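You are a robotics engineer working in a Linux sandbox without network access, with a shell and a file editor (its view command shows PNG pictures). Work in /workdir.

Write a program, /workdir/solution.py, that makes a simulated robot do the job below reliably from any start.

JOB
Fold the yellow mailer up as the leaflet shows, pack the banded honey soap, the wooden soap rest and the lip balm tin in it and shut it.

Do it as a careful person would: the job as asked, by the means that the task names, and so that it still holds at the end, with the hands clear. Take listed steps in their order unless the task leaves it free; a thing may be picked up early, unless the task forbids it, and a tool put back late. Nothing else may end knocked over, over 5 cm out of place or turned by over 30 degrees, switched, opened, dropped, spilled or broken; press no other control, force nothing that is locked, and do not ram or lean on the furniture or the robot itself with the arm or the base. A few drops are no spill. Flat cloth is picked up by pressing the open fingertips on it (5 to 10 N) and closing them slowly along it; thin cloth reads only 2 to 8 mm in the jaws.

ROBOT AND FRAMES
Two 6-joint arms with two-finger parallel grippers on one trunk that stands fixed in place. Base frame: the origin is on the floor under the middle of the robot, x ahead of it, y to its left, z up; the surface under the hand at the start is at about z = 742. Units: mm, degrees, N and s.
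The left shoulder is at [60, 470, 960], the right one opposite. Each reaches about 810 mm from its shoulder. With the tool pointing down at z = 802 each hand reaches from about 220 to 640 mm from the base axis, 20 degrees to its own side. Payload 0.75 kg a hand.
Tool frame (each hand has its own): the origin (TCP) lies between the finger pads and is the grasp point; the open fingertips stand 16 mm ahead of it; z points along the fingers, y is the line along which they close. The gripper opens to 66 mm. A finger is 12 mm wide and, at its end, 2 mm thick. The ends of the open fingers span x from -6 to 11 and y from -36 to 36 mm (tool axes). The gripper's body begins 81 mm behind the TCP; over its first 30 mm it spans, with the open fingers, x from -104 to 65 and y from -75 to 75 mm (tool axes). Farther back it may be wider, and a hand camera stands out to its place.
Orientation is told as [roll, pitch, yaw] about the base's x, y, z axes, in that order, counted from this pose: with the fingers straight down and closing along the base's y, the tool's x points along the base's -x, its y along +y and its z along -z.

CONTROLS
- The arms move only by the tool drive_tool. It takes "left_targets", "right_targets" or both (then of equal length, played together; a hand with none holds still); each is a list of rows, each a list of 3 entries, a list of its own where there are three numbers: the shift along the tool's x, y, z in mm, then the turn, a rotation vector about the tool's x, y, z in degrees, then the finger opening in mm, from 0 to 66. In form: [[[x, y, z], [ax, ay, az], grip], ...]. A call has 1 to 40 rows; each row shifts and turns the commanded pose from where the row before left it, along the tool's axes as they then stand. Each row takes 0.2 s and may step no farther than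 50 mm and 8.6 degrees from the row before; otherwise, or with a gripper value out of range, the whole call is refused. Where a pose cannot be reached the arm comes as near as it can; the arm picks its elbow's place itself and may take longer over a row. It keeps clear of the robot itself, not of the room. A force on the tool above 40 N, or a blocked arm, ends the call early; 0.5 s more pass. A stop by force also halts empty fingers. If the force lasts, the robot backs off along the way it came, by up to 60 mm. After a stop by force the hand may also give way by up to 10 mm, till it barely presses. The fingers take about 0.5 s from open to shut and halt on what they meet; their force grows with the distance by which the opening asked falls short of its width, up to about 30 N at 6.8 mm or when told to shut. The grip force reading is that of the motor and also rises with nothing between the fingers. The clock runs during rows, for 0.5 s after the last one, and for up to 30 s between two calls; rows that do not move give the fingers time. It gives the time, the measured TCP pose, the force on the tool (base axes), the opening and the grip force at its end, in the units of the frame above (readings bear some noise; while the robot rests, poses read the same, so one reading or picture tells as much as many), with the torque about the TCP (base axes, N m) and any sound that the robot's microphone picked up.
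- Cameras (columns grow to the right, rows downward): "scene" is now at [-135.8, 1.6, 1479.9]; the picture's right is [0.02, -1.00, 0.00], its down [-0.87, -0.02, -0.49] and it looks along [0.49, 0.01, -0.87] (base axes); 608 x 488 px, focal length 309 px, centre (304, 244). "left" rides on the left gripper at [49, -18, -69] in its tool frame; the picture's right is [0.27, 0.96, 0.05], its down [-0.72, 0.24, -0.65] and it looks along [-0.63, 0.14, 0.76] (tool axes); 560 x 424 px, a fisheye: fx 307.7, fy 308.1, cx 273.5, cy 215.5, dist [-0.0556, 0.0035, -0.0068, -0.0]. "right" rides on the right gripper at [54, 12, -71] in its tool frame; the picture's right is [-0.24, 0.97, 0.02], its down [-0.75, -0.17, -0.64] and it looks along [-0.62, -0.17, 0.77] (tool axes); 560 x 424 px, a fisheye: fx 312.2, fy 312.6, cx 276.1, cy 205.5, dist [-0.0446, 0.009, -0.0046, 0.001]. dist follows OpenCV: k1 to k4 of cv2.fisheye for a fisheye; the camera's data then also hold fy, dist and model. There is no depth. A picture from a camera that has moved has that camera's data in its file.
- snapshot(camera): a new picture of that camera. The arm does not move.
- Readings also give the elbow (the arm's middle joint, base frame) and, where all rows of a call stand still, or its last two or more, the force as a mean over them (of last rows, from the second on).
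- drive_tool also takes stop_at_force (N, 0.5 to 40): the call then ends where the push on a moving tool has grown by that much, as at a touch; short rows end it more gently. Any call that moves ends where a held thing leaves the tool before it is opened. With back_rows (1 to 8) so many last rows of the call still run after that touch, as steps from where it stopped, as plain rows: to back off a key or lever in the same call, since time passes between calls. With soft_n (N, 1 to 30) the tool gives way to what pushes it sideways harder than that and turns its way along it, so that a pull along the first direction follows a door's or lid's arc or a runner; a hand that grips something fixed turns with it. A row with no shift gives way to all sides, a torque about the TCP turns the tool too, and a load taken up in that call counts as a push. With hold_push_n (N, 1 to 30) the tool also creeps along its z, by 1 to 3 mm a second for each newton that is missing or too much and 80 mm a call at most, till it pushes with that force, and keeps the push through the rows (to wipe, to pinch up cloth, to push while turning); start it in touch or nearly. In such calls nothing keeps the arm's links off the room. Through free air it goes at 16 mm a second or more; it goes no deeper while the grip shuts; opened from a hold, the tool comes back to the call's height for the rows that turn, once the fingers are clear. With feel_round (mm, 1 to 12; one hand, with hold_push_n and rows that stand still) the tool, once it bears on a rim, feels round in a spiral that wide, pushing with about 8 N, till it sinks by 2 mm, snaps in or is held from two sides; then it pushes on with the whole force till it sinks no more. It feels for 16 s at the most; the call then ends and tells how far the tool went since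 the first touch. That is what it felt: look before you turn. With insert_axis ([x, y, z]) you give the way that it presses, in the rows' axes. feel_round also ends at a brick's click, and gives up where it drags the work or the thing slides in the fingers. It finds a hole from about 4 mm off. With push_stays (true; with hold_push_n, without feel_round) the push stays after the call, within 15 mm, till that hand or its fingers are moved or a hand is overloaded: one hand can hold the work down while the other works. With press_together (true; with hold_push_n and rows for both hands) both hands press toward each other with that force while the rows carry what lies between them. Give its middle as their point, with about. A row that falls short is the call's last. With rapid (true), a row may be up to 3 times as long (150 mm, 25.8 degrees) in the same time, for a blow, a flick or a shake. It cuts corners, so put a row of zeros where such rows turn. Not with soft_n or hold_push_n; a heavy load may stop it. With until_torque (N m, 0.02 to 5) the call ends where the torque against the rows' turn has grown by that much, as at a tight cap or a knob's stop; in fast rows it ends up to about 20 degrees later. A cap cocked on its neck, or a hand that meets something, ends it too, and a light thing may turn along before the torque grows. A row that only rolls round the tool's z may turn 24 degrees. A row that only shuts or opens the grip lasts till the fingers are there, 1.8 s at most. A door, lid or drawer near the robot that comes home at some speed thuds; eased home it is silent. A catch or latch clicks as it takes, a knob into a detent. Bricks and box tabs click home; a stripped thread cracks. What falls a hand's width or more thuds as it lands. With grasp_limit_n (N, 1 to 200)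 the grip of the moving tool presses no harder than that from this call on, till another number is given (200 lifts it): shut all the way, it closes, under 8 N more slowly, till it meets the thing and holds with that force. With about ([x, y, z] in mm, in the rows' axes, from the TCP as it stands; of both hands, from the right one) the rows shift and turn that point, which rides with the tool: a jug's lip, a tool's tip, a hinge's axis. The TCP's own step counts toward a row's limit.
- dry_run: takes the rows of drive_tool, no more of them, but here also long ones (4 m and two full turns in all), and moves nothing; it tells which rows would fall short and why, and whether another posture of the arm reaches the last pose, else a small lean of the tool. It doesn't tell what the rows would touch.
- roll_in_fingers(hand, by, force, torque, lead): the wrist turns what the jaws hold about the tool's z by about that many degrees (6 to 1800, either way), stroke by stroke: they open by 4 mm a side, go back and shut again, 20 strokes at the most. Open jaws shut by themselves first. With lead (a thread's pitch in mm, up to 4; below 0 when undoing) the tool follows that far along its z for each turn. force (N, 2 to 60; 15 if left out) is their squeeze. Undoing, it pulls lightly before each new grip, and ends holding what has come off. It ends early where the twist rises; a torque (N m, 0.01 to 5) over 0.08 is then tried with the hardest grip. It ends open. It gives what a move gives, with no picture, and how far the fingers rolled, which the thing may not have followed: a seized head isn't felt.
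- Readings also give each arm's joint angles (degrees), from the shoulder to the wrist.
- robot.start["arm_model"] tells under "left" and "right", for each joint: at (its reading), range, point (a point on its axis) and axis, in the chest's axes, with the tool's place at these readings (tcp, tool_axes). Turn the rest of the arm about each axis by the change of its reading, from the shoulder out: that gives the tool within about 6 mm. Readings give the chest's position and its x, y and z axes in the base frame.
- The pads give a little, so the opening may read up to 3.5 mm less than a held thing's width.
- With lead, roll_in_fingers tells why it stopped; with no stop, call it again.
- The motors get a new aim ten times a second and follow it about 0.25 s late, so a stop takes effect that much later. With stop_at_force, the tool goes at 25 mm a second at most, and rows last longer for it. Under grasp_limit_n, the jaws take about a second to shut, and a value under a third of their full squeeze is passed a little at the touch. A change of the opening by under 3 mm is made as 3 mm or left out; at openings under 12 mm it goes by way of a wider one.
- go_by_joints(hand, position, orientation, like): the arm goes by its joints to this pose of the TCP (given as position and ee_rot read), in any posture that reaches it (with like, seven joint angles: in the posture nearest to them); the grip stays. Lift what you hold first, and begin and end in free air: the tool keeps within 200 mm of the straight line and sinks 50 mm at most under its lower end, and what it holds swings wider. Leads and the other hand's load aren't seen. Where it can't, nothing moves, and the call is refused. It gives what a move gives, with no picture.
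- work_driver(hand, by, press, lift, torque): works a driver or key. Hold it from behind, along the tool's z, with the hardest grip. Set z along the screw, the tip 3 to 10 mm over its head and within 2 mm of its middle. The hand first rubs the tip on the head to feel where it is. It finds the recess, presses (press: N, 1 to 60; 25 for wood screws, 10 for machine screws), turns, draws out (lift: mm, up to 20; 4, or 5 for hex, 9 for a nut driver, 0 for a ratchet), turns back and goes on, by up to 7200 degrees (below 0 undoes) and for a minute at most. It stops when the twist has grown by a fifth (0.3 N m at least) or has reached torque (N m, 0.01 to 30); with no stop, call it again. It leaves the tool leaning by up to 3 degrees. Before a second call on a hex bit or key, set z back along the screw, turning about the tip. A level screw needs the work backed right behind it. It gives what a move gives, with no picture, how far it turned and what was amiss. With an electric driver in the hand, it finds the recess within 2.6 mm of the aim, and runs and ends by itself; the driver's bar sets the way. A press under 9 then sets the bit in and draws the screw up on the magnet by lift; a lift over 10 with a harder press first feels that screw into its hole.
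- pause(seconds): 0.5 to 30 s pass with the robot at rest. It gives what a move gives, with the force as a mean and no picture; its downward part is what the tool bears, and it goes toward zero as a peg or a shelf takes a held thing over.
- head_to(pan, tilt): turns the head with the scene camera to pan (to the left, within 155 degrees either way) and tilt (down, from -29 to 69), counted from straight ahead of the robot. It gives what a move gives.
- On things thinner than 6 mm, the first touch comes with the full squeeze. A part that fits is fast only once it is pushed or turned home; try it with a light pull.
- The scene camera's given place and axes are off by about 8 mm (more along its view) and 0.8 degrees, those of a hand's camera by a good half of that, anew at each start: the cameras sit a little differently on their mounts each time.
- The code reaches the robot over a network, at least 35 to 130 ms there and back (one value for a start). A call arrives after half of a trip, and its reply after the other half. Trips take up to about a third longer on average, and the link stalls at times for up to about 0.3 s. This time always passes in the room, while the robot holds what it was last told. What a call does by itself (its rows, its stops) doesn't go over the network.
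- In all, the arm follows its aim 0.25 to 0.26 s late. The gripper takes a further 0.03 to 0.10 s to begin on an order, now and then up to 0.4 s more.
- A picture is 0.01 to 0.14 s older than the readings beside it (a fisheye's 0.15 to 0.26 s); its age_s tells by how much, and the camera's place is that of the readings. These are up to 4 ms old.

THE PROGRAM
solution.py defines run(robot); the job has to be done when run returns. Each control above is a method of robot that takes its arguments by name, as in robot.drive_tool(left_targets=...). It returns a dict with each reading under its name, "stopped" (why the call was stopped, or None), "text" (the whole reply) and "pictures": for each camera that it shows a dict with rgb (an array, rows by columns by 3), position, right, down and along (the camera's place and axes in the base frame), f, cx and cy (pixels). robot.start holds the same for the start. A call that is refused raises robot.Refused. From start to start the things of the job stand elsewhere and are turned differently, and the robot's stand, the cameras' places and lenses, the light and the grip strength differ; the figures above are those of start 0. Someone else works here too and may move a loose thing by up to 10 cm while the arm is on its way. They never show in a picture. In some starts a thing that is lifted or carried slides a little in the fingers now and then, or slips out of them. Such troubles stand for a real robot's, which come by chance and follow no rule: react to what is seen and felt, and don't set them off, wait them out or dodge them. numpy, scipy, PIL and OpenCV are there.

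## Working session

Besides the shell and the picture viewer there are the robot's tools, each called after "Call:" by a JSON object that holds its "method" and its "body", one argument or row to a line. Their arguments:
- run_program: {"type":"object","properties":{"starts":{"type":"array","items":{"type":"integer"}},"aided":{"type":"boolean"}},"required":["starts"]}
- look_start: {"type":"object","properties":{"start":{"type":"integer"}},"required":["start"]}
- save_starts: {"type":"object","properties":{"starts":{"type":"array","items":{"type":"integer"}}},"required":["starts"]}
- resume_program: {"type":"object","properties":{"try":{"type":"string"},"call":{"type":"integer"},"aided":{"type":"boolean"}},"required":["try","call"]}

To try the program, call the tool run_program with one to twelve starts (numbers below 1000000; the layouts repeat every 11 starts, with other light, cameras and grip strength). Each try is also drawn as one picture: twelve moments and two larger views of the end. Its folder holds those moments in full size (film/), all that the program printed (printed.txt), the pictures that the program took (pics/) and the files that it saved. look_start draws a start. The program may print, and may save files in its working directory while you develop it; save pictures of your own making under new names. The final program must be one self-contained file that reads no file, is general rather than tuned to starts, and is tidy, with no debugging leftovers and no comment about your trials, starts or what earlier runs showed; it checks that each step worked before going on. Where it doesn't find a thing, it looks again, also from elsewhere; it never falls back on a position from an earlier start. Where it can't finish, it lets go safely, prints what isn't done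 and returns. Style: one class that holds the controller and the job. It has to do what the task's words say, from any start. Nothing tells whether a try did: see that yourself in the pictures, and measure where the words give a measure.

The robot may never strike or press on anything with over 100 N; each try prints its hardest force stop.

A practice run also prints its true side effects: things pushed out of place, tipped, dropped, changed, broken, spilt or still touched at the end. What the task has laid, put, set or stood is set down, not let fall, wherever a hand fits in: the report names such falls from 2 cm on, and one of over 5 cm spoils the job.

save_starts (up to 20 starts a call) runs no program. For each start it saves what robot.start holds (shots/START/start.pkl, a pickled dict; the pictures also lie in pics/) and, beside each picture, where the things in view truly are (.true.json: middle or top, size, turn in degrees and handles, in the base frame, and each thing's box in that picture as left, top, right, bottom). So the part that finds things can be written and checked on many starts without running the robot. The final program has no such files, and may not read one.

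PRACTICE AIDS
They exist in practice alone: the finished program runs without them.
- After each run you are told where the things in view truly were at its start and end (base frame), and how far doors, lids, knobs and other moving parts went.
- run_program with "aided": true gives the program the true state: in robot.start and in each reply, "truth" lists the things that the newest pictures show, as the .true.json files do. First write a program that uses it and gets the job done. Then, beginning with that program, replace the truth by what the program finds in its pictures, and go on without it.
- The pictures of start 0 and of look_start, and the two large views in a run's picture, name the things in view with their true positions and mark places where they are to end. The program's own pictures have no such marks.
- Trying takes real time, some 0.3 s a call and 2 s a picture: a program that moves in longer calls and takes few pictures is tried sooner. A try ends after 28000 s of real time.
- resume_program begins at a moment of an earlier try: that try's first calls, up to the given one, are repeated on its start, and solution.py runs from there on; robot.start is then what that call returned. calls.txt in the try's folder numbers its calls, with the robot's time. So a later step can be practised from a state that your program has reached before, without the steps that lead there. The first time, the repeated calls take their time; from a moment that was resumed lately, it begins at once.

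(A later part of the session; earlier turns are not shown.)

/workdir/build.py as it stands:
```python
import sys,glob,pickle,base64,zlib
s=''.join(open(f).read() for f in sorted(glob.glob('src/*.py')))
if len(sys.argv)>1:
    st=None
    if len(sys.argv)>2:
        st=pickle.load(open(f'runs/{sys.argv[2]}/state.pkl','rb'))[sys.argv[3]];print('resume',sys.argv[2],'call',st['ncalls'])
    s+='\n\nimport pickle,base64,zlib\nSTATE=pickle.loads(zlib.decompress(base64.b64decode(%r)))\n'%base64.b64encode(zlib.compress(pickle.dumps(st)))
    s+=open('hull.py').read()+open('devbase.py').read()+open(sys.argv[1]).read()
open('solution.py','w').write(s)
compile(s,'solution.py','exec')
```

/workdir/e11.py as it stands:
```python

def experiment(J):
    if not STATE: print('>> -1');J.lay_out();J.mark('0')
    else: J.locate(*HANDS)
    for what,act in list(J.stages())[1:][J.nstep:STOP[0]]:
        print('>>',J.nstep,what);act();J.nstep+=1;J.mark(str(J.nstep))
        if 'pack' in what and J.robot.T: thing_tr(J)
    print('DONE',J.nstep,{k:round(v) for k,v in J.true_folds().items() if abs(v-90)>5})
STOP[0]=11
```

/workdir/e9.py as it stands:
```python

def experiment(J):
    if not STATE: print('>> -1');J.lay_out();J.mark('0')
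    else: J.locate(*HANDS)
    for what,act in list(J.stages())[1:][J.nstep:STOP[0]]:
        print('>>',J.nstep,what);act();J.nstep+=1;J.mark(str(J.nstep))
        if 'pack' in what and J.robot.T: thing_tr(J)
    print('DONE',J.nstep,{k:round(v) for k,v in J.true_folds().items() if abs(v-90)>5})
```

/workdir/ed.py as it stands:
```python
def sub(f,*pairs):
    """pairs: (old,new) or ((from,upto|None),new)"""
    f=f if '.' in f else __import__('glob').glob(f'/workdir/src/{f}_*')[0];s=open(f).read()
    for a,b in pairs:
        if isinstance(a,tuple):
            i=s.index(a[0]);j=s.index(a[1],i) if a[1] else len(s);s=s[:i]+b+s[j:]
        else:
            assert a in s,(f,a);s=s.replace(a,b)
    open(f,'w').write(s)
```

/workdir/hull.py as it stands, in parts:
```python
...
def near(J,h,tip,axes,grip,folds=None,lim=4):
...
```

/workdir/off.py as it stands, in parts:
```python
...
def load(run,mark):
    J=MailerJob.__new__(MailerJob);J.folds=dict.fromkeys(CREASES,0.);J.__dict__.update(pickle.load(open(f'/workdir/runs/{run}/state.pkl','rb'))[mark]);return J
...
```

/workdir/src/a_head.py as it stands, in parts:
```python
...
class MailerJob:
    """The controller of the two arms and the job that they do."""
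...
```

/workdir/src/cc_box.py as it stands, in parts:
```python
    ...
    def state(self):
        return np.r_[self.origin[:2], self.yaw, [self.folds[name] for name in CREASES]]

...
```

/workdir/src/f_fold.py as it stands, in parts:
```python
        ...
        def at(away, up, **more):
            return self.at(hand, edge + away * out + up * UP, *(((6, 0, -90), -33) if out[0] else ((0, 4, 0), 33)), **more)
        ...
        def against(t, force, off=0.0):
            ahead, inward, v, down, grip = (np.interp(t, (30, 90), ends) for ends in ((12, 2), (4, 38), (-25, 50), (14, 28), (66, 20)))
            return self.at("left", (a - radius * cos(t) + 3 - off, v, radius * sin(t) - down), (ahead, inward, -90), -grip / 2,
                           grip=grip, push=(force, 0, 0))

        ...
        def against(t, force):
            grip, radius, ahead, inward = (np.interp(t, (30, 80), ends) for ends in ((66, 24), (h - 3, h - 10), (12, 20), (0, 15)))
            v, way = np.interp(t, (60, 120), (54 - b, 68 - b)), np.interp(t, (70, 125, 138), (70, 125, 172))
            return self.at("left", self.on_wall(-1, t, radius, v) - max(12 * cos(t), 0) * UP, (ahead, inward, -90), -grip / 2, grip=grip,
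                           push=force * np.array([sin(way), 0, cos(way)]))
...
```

Call:
{"method": "run_program", "body": {
  "starts": [8,2],
  "aided": true
}}

```text
start 8: the program ran to its end; ended at 1216 s after 524 calls; force stops 0; side effects: none; picture: runs/069_start8/film.png
truly, at the start (base frame, mm): yellow mailer middle [359.0, 61.0, 737.0], turned -83.0 degrees; banded honey soap middle [392.0, 392.0, 746.0], turned 99.0 degrees; yellow mailer inside top [363.0, 61.0, 739.0], turned -83.0 degrees; wooden soap rest middle [529.0, -192.0, 744.0], turned -116.0 degrees; lip balm tin middle [343.0, -193.0, 745.0], turned -103.0 degrees; yellow mailer left inner wall middle [337.0, 246.0, 737.0], turned to 0.0 degrees (shut 90.0, open 0.0); yellow mailer left wall top middle [341.0, 215.0, 737.0], turned to 0.0 degrees (shut 90.0, open 0.0); yellow mailer right inner wall middle [381.0, -124.0, 737.0], turned to 0.0 degrees (shut 90.0, open 0.0); yellow mailer left outer wall middle [345.0, 184.0, 737.0], turned to -0.0 degrees (shut 90.0, open 0.0); yellow mailer right wall top middle [377.0, -94.0, 737.0], turned to 0.0 degrees (shut 90.0, open 0.0); yellow mailer left back ear middle [426.0, 186.0, 737.0], turned to 0.0 degrees (shut 90.0, open 0.0); yellow mailer right outer wall middle [374.0, -63.0, 737.0], turned to -0.0 degrees (shut 90.0, open 0.0); yellow mailer left front ear middle [265.0, 167.0, 737.0], turned to -0.0 degrees (shut 90.0, open 0.0); yellow mailer right front ear middle [292.0, -65.0, 737.0], turned to -0.0 degrees (shut 90.0, open 0.0); yellow mailer right back ear middle [453.0, -46.0, 737.0], turned to 0.0 degrees (shut 90.0, open 0.0); yellow mailer left lid wing middle [510.0, 184.0, 737.0], turned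 to 0.0 degrees (shut 90.0, open 0.0)
truly, at the end (base frame, mm): yellow mailer right wall top middle [356.0, -96.0, 793.0], turned to 91.1 degrees (shut 90.0, open 0.0); yellow mailer left wall top middle [374.0, 90.0, 793.0], turned to 93.5 degrees (shut 90.0, open 0.0); yellow mailer right outer wall middle [356.0, -99.0, 765.0], turned to 89.5 degrees (shut 90.0, open 0.0); yellow mailer left outer wall middle [375.0, 93.0, 765.0], turned to 89.5 degrees (shut 90.0, open 0.0); yellow mailer right inner wall middle [357.0, -92.0, 765.0], turned to 88.1 degrees (shut 90.0, open 0.0); yellow mailer left inner wall middle [374.0, 86.0, 765.0], turned to 85.8 degrees (shut 90.0, open 0.0); yellow mailer lid middle [366.0, -3.0, 791.0], turned to 91.3 degrees (shut 90.0, open 0.0); yellow mailer front wall middle [311.0, 2.0, 765.0], turned to 89.2 degrees (shut 90.0, open 0.0); kitchen roll middle [664.0, -332.0, 851.0], turned -89.0 degrees; mailer leaflet middle [679.0, 371.0, 868.0], turned -70.0 degrees
truly, parts that move: yellow mailer left inner wall turns from 90 (shut) to 0 (open) degrees: 0 at the start, 0 to 100.2 on the way, 85.8 at the end; yellow mailer left wall top turns from 90 (shut) to 0 (open) degrees: 0 at the start, 0 to 98.8 on the way, 93.5 at the end; yellow mailer right inner wall turns from 90 (shut) to 0 (open) degrees: 0 at the start, 0 to 109.4 on the way, 88.1 at the end; yellow mailer left outer wall turns from 90 (shut) to 0 (open) degrees: -0 at the start, -2.1 to 90.5 on the way, 89.5 at the end; yellow mailer right wall top turns from 90 (shut) to 0 (open) degrees: 0 at the start, 0 to 98.2 on the way, 91.1 at the end; yellow mailer left back ear turns from 90 (shut) to 0 (open) degrees: 0 at the start, -0.1 to 172 on the way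, 89.5 at the end; yellow mailer right outer wall turns from 90 (shut) to 0 (open) degrees: -0 at the start, -0.1 to 90.5 on the way, 89.5 at the end; yellow mailer left front ear turns from 90 (shut) to 0 (open) degrees: -0 at the start, -66.3 to 172 on the way, 89.5 at the end

start 2: the program ran to its end; ended at 1249 s after 524 calls; force stops 0; side effects: none; picture: runs/069_start2/film.png
truly, at the start (base frame, mm): yellow mailer middle [325.0, -35.0, 741.0], turned -122.0 degrees; banded honey soap middle [470.0, 340.0, 750.0], turned -89.0 degrees; yellow mailer inside top [328.0, -37.0, 742.0], turned -122.0 degrees; wooden soap rest middle [403.0, -341.0, 748.0], turned -111.0 degrees; lip balm tin middle [329.0, -299.0, 748.0], turned -118.0 degrees; yellow mailer front wall middle [252.0, 11.0, 741.0], turned to 0.0 degrees (shut 90.0, open 0.0); yellow mailer left front ear middle [314.0, 109.0, 741.0], turned to -0.0 degrees (shut 90.0, open 0.0); yellow mailer right lid wing middle [414.0, -216.0, 741.0], turned to 0.0 degrees (shut 90.0, open 0.0); yellow mailer right back ear middle [335.0, -178.0, 741.0], turned to 0.0 degrees (shut 90.0, open 0.0); yellow mailer left outer wall middle [392.0, 73.0, 741.0], turned to -0.0 degrees (shut 90.0, open 0.0); yellow mailer left wall top middle [410.0, 103.0, 741.0], turned to 0.0 degrees (shut 90.0, open 0.0); yellow mailer left inner wall middle [428.0, 131.0, 741.0], turned to 0.0 degrees (shut 90.0, open 0.0); yellow mailer right inner wall middle [222.0, -200.0, 741.0], turned to 0.0 degrees (shut 90.0, open 0.0); yellow mailer right front ear middle [191.0, -89.0, 741.0], turned to -0.0 degrees (shut 90.0, open 0.0); yellow mailer right wall top middle [240.0, -172.0, 741.0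], turned to 0.0 degrees (shut 90.0, open 0.0); yellow mailer back wall middle [398.0, -80.0, 741.0], turned to -0.0 degrees (shut 90.0, open 0.0)
truly, at the end (base frame, mm): yellow mailer left wall top middle [365.0, 95.0, 803.0], turned to 93.4 degrees (shut 90.0, open 0.0); yellow mailer right wall top middle [363.0, -90.0, 803.0], turned to 92.8 degrees (shut 90.0, open 0.0); yellow mailer left outer wall middle [365.0, 99.0, 772.0], turned to 89.6 degrees (shut 90.0, open 0.0); yellow mailer right outer wall middle [363.0, -93.0, 772.0], turned to 89.6 degrees (shut 90.0, open 0.0); yellow mailer left inner wall middle [365.0, 92.0, 772.0], turned to 86.0 degrees (shut 90.0, open 0.0); yellow mailer right inner wall middle [363.0, -86.0, 772.0], turned to 86.5 degrees (shut 90.0, open 0.0); yellow mailer lid middle [365.0, 3.0, 801.0], turned to 91.5 degrees (shut 90.0, open 0.0); yellow mailer front wall middle [309.0, 4.0, 772.0], turned to 89.4 degrees (shut 90.0, open 0.0); surface cleaner bottle middle [544.0, -536.0, 852.0], turned 90.0 degrees; kitchen roll middle [595.0, 495.0, 854.0], turned -21.0 degrees
truly, parts that move: yellow mailer front wall turns from 90 (shut) to 0 (open) degrees: 0 at the start, -22.5 to 157.5 on the way, 89.4 at the end; yellow mailer left front ear turns from 90 (shut) to 0 (open) degrees: -0 at the start, -61.1 to 172 on the way, 89.5 at the end; yellow mailer right lid wing turns from 90 (shut) to 0 (open) degrees: 0 at the start, 0 to 167.5 on the way, 98 at the end; yellow mailer right back ear turns from 90 (shut) to 0 (open) degrees: 0 at the start, 0 to 172 on the way, 89.5 at the end; yellow mailer left outer wall turns from 90 (shut) to 0 (open) degrees: -0 at the start, -2.4 to 90.5 on the way, 89.6 at the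 end; yellow mailer left wall top turns from 90 (shut) to 0 (open) degrees: 0 at the start, 0 to 98.7 on the way, 93.4 at the end; yellow mailer left inner wall turns from 90 (shut) to 0 (open) degrees: 0 at the start, 0 to 109.4 on the way, 86 at the end; yellow mailer right inner wall turns from 90 (shut) to 0 (open) degrees: 0 at the start, 0 to 110.4 on the way, 86.5 at the end
```

```bash
cd /workdir && ./q 2; for r in $(ls runs | tail -2); do ./s $r 1 1 150 | tail -5; ./s $r 16 16 150 | grep tuck_in; done
```

```text
## 069_start2
-1: SURVEY [325.5 -33. 738.5] -31 [191.5 110.6 62.2] [0.5 1. -2.5]
-1: RETRY drawing the blank into place
-1: RETRY drawing the blank into place
-1: SURVEY [390.2 1.6 738.9] -2 [191.8 110.9 62.3] [1.2 1.6 -2.1]
1: RETRY folding the front wall
16: DONE 17 {'right lid wing': 98, 'left lid wing': 99}
## 069_start8
-1: SURVEY [359. 59.4 734.7] 6 [194.8 109.8 56.1] [0. 0.6 -2.3]
-1: SURVEY [383.7 6.4 735.8] 1 [195.2 109.7 56. ] [-1.3 -1.6 -1.2]
1: 200 loc a0.84 397,14,-2 fw81 bw70 lfe7 rfe96 VERR rfe96/-1
1: RETRY folding the front wall
1: 211 loc a0.80 399,14,-2 fw81 bw70 VERR rfe96/-1
16: DONE 17 {'left lid wing': 98, 'right lid wing': 98}
206 ise_front: L[-24 -27 50] m[4 2 -6] F[-3 3 1] g24:1 <fm0/fw 0> fw=117
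207 ise_front: L[-7 -26 35] m[-1 1 -7] F[-5 7 12] g24:0 <fm0/fw -1> fw=144 lfe=-19 rfe=-19
209 ise_front: L[2 -31 31] m[-1 -3 3] F[-7 7 21] g24:0 <fm0/fw -1> box[7 -3 0] y1 fw=150 lfe=-28 rfe=-28
211 ise_front: L[-70 -26 55] m[2 1 -6] F[2 -4 -1] g24:0 <fp6/fw 0> box[2 -3 0] y1 fw=82 lfe=-32 rfe=-32
216 loc a0.91 412,0,1 fw81 bw70 lfe-31 rfe-31
504 tuck_in: L[79 -14 192] m[3 5 -6] F[-3 4 -1] g66:0 
508 tuck_in: L[12 -20 153] m[1 0 5] F[3 -7 4] g55:0 <fp0/tf 0> bw=91 lid=22 tf=90
509 tuck_in: L[-9 -20 128] m[1 0 4] F[0 -5 5] g44:1 <fp0/tf 0> lid=37 tf=104
510 tuck_in: L[-15 -17 112] m[4 3 8] F[-1 -3 6] g40:6 <fp0/tf 0,fm0/lid -1> lid=45 tf=115
511 tuck_in: L[-17 -17 107] m[5 3 12] F[-3 -1 8] g39:4 <fp0/tf 0,fm0/lid -1> lid=50
512 tuck_in: L[-21 -17 97] m[3 2 12] F[-4 0 8] g39:3 <fp0/tf 0,fm0/lid -1> bw=90 lid=59
513 tuck_in: L[-27 -18 77] m[-1 2 3] F[-5 1 7] g39:4 <fp0/tf 0,fm0/lid -1> lid=78 rlw=101 tf=110
514 tuck_in: L[-35 -17 82] m[-3 3 -3] F[-2 3 0] g44:0 <fm0/lid 0> lid=76 tf=100
213 ise_front: L[-28 -29 41] m[2 2 -9] F[-4 2 1] g24:1 <fm0/fw -1> fw=116
214 ise_front: L[-15 -29 31] m[-4 0 -7] F[-9 10 18] g24:1 <fm0/fw -1> fw=142 lfe=-13 rfe=-14
216 ise_front: L[-3 -33 28] m[0 -4 2] F[-8 8 21] g24:0 <fm0/fw -1> box[9 -2 0] y2 fw=148 lfe=-26 rfe=-26
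218 ise_front: L[-66 -26 45] m[2 3 -10] F[1 -4 -1] g24:0 <fp12/fw 2> box[-2 2 0] y-1 fw=86 lfe=-32 rfe=-32
223 loc a0.94 397,17,-3 fw85 bw71 lfe-32 rfe-31
508 tuck_in: L[20 -18 152] m[5 2 8] F[2 -2 6] g55:1 <fp0/tf 0> box[-2 1 0] y-1 bw=91 lid=21 tf=87
509 tuck_in: L[-5 -18 128] m[2 2 7] F[-1 -3 5] g44:1 <fp0/tf -1> box[-2 1 0] y-1 lid=38 tf=103
510 tuck_in: L[-18 -17 106] m[-1 2 3] F[-2 -2 3] g41:2 <fp0/tf -1> box[-2 1 0] y-1 lid=53 tf=111
511 tuck_in: L[-20 -17 96] m[0 2 3] F[-4 -2 3] g41:2 <fp0/tf -1> box[-2 1 0] y-1 bw=89 lid=61
512 tuck_in: L[-23 -17 86] m[0 2 2] F[-4 -3 3] g41:2 <fp0/tf -1> box[-2 1 0] y-1 lid=67
513 tuck_in: L[-25 -17 75] m[1 2 2] F[-5 -1 3] g41:3 <fp0/tf -1,fm0/lid 1> box[-1 1 0] y-1 lid=74
514 tuck_in: L[-28 -16 81] m[4 4 3] F[0 3 2] g45:2 <fp0/tf 0,fm0/lid 1> box[-1 1 0] y-1 bw=91 lid=68 tf=103
```

```bash
cd /workdir; for r in 069_start2 069_start8; do ./s $r 1 1 150 | grep -v hold: | head -9; done; ./s 069_start2 -1 -1 170 | head -20
```

```text
>> 1 raise the front wall
181 loc a0.82 392,1,-1 fw59 bw70
183 ise_front: L[-30 -32 55] m[-2 -2 -1] F[-4 1 1] g25:2 <fm0/fw 0> fw=108
184 ise_front: L[-10 -30 40] m[-3 -2 -2] F[-5 5 10] g24:0 <fm0/fw 0> fw=138 lfe=-4 rfe=-4
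186 ise_front: L[4 -33 35] m[1 -6 7] F[-5 4 17] g24:0 <fm0/fw -1> box[10 -2 0] y2 fw=144 lfe=-14 rfe=-14
188 ise_front: L[-68 -27 61] m[4 1 -1] F[2 -3 -2] g24:0 box[19 1 0] y2 fw=80 lfe=-12 rfe=-12
193 loc a0.91 411,1,0 fw80 bw70 lfe-10 rfe-10
RETRY folding the front wall
204 loc a0.82 411,1,0 fw80 bw69
>> 1 raise the front wall
188 loc a0.79 384,8,1 fw60 bw71
189 ise_front: L[-75 -41 28] m[7 3 -4] F[1 -1 0] g66:0 
190 ise_front: L[-33 -34 47] m[-4 -2 -3] F[-5 1 0] g25:2 <fm0/fw -1> box[0 2 0] y-1 fw=105
191 ise_front: L[-16 -33 36] m[-5 -4 -2] F[-4 1 8] g24:0 <fm0/fw -1> box[0 2 0] y-1 fw=135
193 ise_front: L[-4 -32 28] m[-2 -3 2] F[-5 7 18] g25:1 <fp9/fw 0,fm0/fw -1> box[16 2 0] y-1 fw=140 lfe=-6 rfe=-6
195 ise_front: L[-64 -28 54] m[5 1 -2] F[1 -3 -1] g24:0 <fp0/fw 1> box[13 6 0] y-3 fw=78 lfe=-1 rfe=-1
200 loc a0.84 397,14,-2 fw81 bw70 lfe7 rfe96 VERR rfe96/-1
RETRY folding the front wall
>> -1
adjust 15 0.15
adjust 15 0.13
SURVEY [325.5 -33. 738.5] -31 [191.5 110.6 62.2] [0.5 1. -2.5]
59 pin tin 0.81>0.81 [331. -298.] y0 w44 err[1.5 0. ] y-63 w48.0
61 lower: R[143 -224 14] m[1 -1 0] F[0 1 0] g66:0 
62 lower: R[143 -225 5] m[0 -1 0] F[0 -1 1] g66:0 
63 pick: R[143 -224 5] m[1 0 0] F[-1 -1 11] g46:28 
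64 pick: R[143 -223 17] m[0 0 2] F[1 2 -2] g46:28 
65 carry: R[137 -238 17] m[2 2 2] F[1 2 -2] g46:28 
66 set_down: R[135 -242 5] m[0 -2 0] F[0 0 6] g46:28 
67 set_down: R[135 -242 4] m[0 -2 -1] F[0 0 1] g53:0 
68 set_aside: R[135 -239 68] m[0 1 3] F[0 1 -1] g66:0 
79 loc a0.75 326,-32,-32 
80 uch_blank: L[16 124 14] m[1 -3 0] F[0 0 0] g0:20 R[88 -112 7] m[2 -4 -7] F[0 0 1] g0:21 
84 rag_blank: L[19 128 3] m[4 4 0] F[3 -3 6] g0:21 <fp0/low 0,fm0/low 0> R[83 -106 3] m[-5 3 0] F[-10 -7 18] g0:21 <fp0/rbe 0,fm0/rbe 0> box[0 2 0] y-4 
90 loc a0.77 390,3,-5 
RETRY drawing the blank into place
95 rag_blank: L[18 129 3] m[2 2 0] F[6 -1 5] g0:22 <fp0/low 0,fm0/low 0> R[10 -126 3] m[-5 2 0] F[-10 -4 16] g0:22 <fp0/row 0,fm0/row 0> box[0 2 0] y-2 
101 loc a0.79 390,3,-3 
```

```bash
cd /workdir && cat > t.py <<'E'
import pickle,numpy as np,itertools
src=''.join(open(f).read() for f in sorted(__import__('glob').glob('src/*.py')))+open('hull.py').read()
exec(src)
st=pickle.load(open('runs/069_start8/state.pkl','rb'))['1']
J=MailerJob.__new__(MailerJob);J.__dict__.update(st);J.yaw=0;J.origin=np.array([388.,5,736])
for du,att in ((8,(-3,38,25)),(12,(-14,38,25)),(12,(-18,38,25)),(12,(-14,45,25))):
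  print(du,att)
  for size in ((186,99,61),(195,110,56),(212,114,54)):
    J.size=np.array(size,float);a,b,h=size[1]/2,size[0]/2,size[2]
    s=J.at('right',(h-a+du,b-22,3),att);o=[]
    for fw,e in ((148,-28),(158,-50)):
        f={'front wall':fw,'back wall':73,'left front ear':e,'right front ear':e}
        o.append(','.join(x for x in near(J,'right',s['tip'],s['axes'],0,f,14).split(',') if 'base' not in x and 'row' not in x))
    print('  ',size,' || '.join(o))
E
python3 t.py
```

```text
8 (-3, 38, 25)
   (186, 99, 61) rail90/lid 1,rail95/rlw -1,motor120/rlw 13,fp33/fw 5,fp51/bw 9,fp36/rfe 8,fp66/rbe 4,fp69/rlw 10,fm36/fw 2,fm54/rfe 2,fm66/rbe 12 || rail90/lid 1,rail95/rlw -1,motor120/rlw 13,fp21/fw 2,fp51/bw 9,fp27/rfe 10,fp66/rbe 4,fp69/rlw 10,fm27/fw -1,fm30/rfe -0,fm66/rbe 12
   (195, 110, 56) rail90/lid 11,rail90/rlw 11,fp30/fw 5,fp33/rfe 9,fm33/fw 2,fm54/rfe -0 || rail90/lid 11,rail90/rlw 11,fp21/fw 2,fp24/rfe 10,fm24/fw -1,fm27/rfe -0
   (212, 114, 54) fp30/fw 5,fp30/rfe 9,fm33/fw 2,fm51/rfe -1 || fp18/fw 2,fp24/rfe 11,fm24/fw -1,fm24/rfe -1
12 (-14, 38, 25)
   (186, 99, 61) rail90/lid -1,rail90/rbe 12,rail111/rlw -1,motor120/rlw 4,fp42/bw -1,fp66/rbe -1,fp90/rlw -0,fm33/fw 11,fm30/bw 11,fm39/rfe 12,fm60/rbe -1 || rail90/lid -1,rail90/rbe 12,rail111/rlw -1,motor120/rlw 4,fp21/fw 11,fp42/bw -1,fp66/rbe -1,fp90/rlw -0,fm27/fw 5,fm30/bw 11,fm27/rfe 6,fm60/rbe -1
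   (195, 110, 56) rail101/lid -1,rail90/rbe 14,rail122/rlw -1,fp57/bw 8,fp66/rbe 2,fp72/rlw 10,fm33/fw 10,fm36/rfe 11,fm66/rbe 12 || rail101/lid -1,rail90/rbe 14,rail122/rlw -1,fp18/fw 10,fp57/bw 8,fp66/rbe 2,fp72/rlw 10,fm24/fw 4,fm24/rfe 6,fm66/rbe 12
   (212, 114, 54) rail95/lid -1,rail122/rlw -1,fp60/bw 13,fp66/rbe 8,fp69/rlw 14,fm30/fw 9,fm33/rfe 10 || rail95/lid -1,rail122/rlw -1,fp18/fw 10,fp60/bw 13,fp66/rbe 8,fp69/rlw 14,fm24/fw 4,fm24/rfe 5
12 (-18, 38, 25)
   (186, 99, 61) rail90/lid -1,rail90/rbe 10,rail122/rlw -1,motor120/rlw 2,d405/table 13,fp36/bw -1,fp63/lid 13,fp66/rbe -1,fp90/rlw 0,fm33/fw 13,fm30/bw 9,fm60/rbe -1 || rail90/lid -1,rail90/rbe 10,rail122/rlw -1,motor120/rlw 2,d405/table 13,fp18/fw 12,fp36/bw -1,fp63/lid 13,fp66/rbe -1,fp90/rlw 0,fm24/fw 6,fm30/bw 9,fm24/rfe 8,fm60/rbe -1
   (195, 110, 56) rail90/lid -1,rail90/rbe 9,rail90/rlw -1,motor120/rlw 12,d405/table 13,fp54/bw 4,fp63/rbe -1,fp90/rlw 6,fm30/fw 12,fm30/rfe 13,fm66/rbe 8 || rail90/lid -1,rail90/rbe 9,rail90/rlw -1,motor120/rlw 12,d405/table 13,fp15/fw 11,fp54/bw 4,fp63/rbe -1,fp90/rlw 6,fm24/fw 6,fm24/rfe 7,fm66/rbe 8
   (212, 114, 54) rail90/lid -1,rail90/rbe 12,rail122/rlw -1,d405/table 13,fp60/bw 9,fp69/rbe 3,fp90/rlw 11,fm30/fw 11,fm30/rfe 12,fm66/rbe 14 || rail90/lid -1,rail90/rbe 12,rail122/rlw -1,d405/table 13,fp15/fw 11,fp60/bw 9,fp69/rbe 3,fp90/rlw 11,fm24/fw 6,fm24/rfe 7,fm66/rbe 14
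12 (-14, 45, 25)
   (186, 99, 61) rail/table 8,rail90/lid 0,rail90/rbe 9,rail90/riw 5,rail90/rlw -1,d405/table 7,fp39/bw -1,fp54/rbe -1,fp90/rlw 9,fm33/fw 13,fm27/bw 11,fm33/rfe 14,fm72/rbe -1 || rail/table 8,rail90/lid 0,rail90/rbe 9,rail90/riw 5,rail90/rlw -1,d405/table 7,fp21/fw 11,fp39/bw -1,fp24/rfe 14,fp54/rbe -1,fp90/rlw 9,fm27/fw 6,fm27/bw 11,fm24/rfe 7,fm72/rbe -1
   (195, 110, 56) rail/table 8,rail90/lid 4,rail90/rbe 11,rail90/riw 5,rail122/rlw -1,d405/table 7,fp51/bw 10,fp69/rbe 1,fm30/fw 12,fm30/rfe 12,fm66/rbe 11 || rail/table 8,rail90/lid 4,rail90/rbe 11,rail90/riw 5,rail122/rlw -1,d405/table 7,fp18/fw 10,fp51/bw 10,fp69/rbe 1,fm24/fw 5,fm24/rfe 6,fm66/rbe 11
   (212, 114, 54) rail/table 8,rail90/lid 6,rail90/riw 5,rail122/rlw -1,d405/table 7,fp69/rbe 7,fm30/fw 11,fm30/rfe 12 || rail/table 8,rail90/lid 6,rail90/riw 5,rail122/rlw -1,d405/table 7,fp18/fw 10,fp69/rbe 7,fm24/fw 5,fm24/rfe 6
```

```bash
cd /workdir && python3 - <<'E'
from ed import sub
sub('f',('''            grip, radius, ahead, inward = (np.interp(t, (30, 80), ends) for ends in ((66, 24), (h - 3, h - 10), (12, 20), (0, 15)))
''','''            grip, radius, ahead, inward = (np.interp(t, (30, 80, 125), values)
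                                           for values in ((66, 24, 16), (h - 3, h - 10, h - 6), (12, 20, 20), (0, 15, 15)))
'''),('against(125, 4), against(138, 6)','against(125, 4), against(140, 6)'),('against(156, 8)','against(156, 10)'))
E
sed -i 's/STOP\[0\]=.*/STOP[0]=2/' e11.py; python3 build.py e11.py 069_start8 1
```

```text
resume 069_start8 call 184
```

Call:
{"method": "resume_program", "body": {
  "try": "069_start8",
  "call": 184,
  "aided": true
}}

```text
start 8: the program ran to its end; ended at 478 s after 42 calls; force stops 0; side effects: none; picture: runs/070_start8/film.png
truly, at the start (base frame, mm): yellow mailer middle [359.0, 61.0, 737.0], turned -83.0 degrees; banded honey soap middle [392.0, 392.0, 746.0], turned 99.0 degrees; yellow mailer inside top [363.0, 61.0, 739.0], turned -83.0 degrees; wooden soap rest middle [529.0, -192.0, 744.0], turned -116.0 degrees; lip balm tin middle [343.0, -193.0, 745.0], turned -103.0 degrees; yellow mailer left inner wall middle [337.0, 246.0, 737.0], turned to 0.0 degrees (shut 90.0, open 0.0); yellow mailer left wall top middle [341.0, 215.0, 737.0], turned to 0.0 degrees (shut 90.0, open 0.0); yellow mailer right inner wall middle [381.0, -124.0, 737.0], turned to 0.0 degrees (shut 90.0, open 0.0); yellow mailer left outer wall middle [345.0, 184.0, 737.0], turned to -0.0 degrees (shut 90.0, open 0.0); yellow mailer right wall top middle [377.0, -94.0, 737.0], turned to 0.0 degrees (shut 90.0, open 0.0); yellow mailer left back ear middle [426.0, 186.0, 737.0], turned to 0.0 degrees (shut 90.0, open 0.0); yellow mailer right outer wall middle [374.0, -63.0, 737.0], turned to -0.0 degrees (shut 90.0, open 0.0); yellow mailer left front ear middle [265.0, 167.0, 737.0], turned to -0.0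 degrees (shut 90.0, open 0.0); yellow mailer right front ear middle [292.0, -65.0, 737.0], turned to -0.0 degrees (shut 90.0, open 0.0); yellow mailer right back ear middle [453.0, -46.0, 737.0], turned to 0.0 degrees (shut 90.0, open 0.0); yellow mailer left lid wing middle [510.0, 184.0, 737.0], turned to 0.0 degrees (shut 90.0, open 0.0)
truly, at the end (base frame, mm): yellow mailer middle [389.0, 22.0, 737.0], turned -94.0 degrees; banded honey soap middle [392.0, 392.0, 746.0], turned 99.0 degrees; yellow mailer inside top [393.0, 21.0, 739.0], turned -94.0 degrees; wooden soap rest middle [547.0, -211.0, 744.0], turned 1.0 degrees; lip balm tin middle [344.0, -298.0, 745.0], turned -64.0 degrees; yellow mailer left inner wall middle [402.0, 207.0, 737.0], turned to -0.0 degrees (shut 90.0, open 0.0); yellow mailer left front ear middle [326.0, 138.0, 763.0], turned to -38.5 degrees (shut 90.0, open 0.0); yellow mailer right inner wall middle [376.0, -164.0, 737.0], turned to -0.0 degrees (shut 90.0, open 0.0); yellow mailer left wall top middle [399.0, 177.0, 737.0], turned to 0.1 degrees (shut 90.0, open 0.0); yellow mailer right wall top middle [378.0, -134.0, 737.0], turned to 0.2 degrees (shut 90.0, open 0.0); yellow mailer right lid wing middle [472.0, -90.0, 840.0], turned to 0.2 degrees (shut 90.0, open 0.0); yellow mailer left outer wall middle [397.0, 146.0, 737.0], turned to 0.1 degrees (shut 90.0, open 0.0); yellow mailer right front ear middle [311.0, -85.0, 763.0], turned to -38.5 degrees (shut 90.0, open 0.0); yellow mailer left lid wing middle [486.0, 120.0, 840.0], turned to 0.1 degrees (shut 90.0, open 0.0); yellow mailer right outer wall middle [380.0, -103.0, 737.0], turned to 0.0 degrees (shut 90.0, open 0.0); yellow mailer left back ear middle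 [460.0, 134.0, 762.0], turned to 0.1 degrees (shut 90.0, open 0.0)
truly, parts that move: yellow mailer left inner wall turns from 90 (shut) to 0 (open) degrees: 0 at the start, 0 to 0 on the way, -0 at the end; yellow mailer left wall top turns from 90 (shut) to 0 (open) degrees: 0 at the start, 0 to 0.1 on the way, 0.1 at the end; yellow mailer right inner wall turns from 90 (shut) to 0 (open) degrees: 0 at the start, 0 to 0 on the way, -0 at the end; yellow mailer left outer wall turns from 90 (shut) to 0 (open) degrees: -0 at the start, -2.1 to 0.3 on the way, 0.1 at the end; yellow mailer right wall top turns from 90 (shut) to 0 (open) degrees: 0 at the start, 0 to 0.2 on the way, 0.2 at the end; yellow mailer left back ear turns from 90 (shut) to 0 (open) degrees: 0 at the start, -0.1 to 0.1 on the way, 0.1 at the end; yellow mailer right outer wall turns from 90 (shut) to 0 (open) degrees: -0 at the start, -0.1 to 0.7 on the way, 0 at the end; yellow mailer left front ear turns from 90 (shut) to 0 (open) degrees: -0 at the start, -71 to -0 on the way, -38.5 at the end
```

```bash
cd /workdir && ./s $(ls runs | tail -1) 1 1 150 | grep -v hold:
```

```text
>> 1 raise the front wall
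191 loc a0.79 384,7,1 fw60 bw71
192 ise_front: L[-74 -40 28] m[8 3 -4] F[0 0 1] g66:0 
193 ise_front: L[-34 -33 48] m[-4 -1 -3] F[-5 2 0] g19:2 <fm0/fw -1> box[2 2 0] y-1 fw=105
194 ise_front: L[-16 -31 35] m[-6 -2 -2] F[-5 5 9] g16:0 <fp3/fw 2,fm0/fw 0> box[2 2 0] y-1 fw=137 lfe=-4 rfe=-4
196 ise_front: L[-5 -34 32] m[-2 -5 6] F[-6 4 20] g15:0 <fp3/fw 1,fm0/fw -1> box[11 -1 0] y-1 fw=143 lfe=-12 rfe=-12
198 ise_front: L[-65 -27 54] m[4 2 -2] F[1 -4 -1] g21:0 <fp3/fw 2> box[7 7 0] y-2 fw=81
203 loc a0.92 391,15,-2 fw81 bw71 lfe-12 rfe-12
RETRY folding the front wall
214 loc a0.83 392,14,-2 fw81 bw70
215 ise_front: L[-79 -42 22] m[3 1 -10] F[0 -1 2] g66:0 
216 ise_front: L[-26 -30 42] m[5 2 -9] F[-4 3 0] g20:1 <fm0/fw -1> fw=119
217 ise_front: L[-12 -29 30] m[-2 0 -7] F[-7 8 14] g16:0 <fp3/fw 2,fm0/fw -1> fw=146 lfe=-25 rfe=-25
219 ise_front: L[0 -32 28] m[2 -3 2] F[-7 7 22] g16:0 <fp0/fw 2,fm0/fw -1> box[9 -2 0] y2 fw=150 lfe=-33 rfe=-33
221 ise_front: L[-66 -26 47] m[3 3 -9] F[2 -3 -1] g20:0 <fp12/fw 2> box[-4 5 0] y-2 fw=88 lfe=-38 rfe=-38
226 loc a0.93 388,20,-4 fw88 bw71 lfe-39 rfe-39
DONE 2 {'left inner wall': 0, 'right inner wall': 0, 'left wall top': 0, 'left front ear': -38, 'right wall top': 0, 'right front ear': -38, 'left lid
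. 
```

```bash
cd /workdir && python3 - <<'E'
from ed import sub
sub('f',('against(156, 10)','against(156, 14)'))
sub('k',('"front wall", 82,','"front wall", 83.5,'))
E
python3 build.py e9.py
```

```text
(no output)
```

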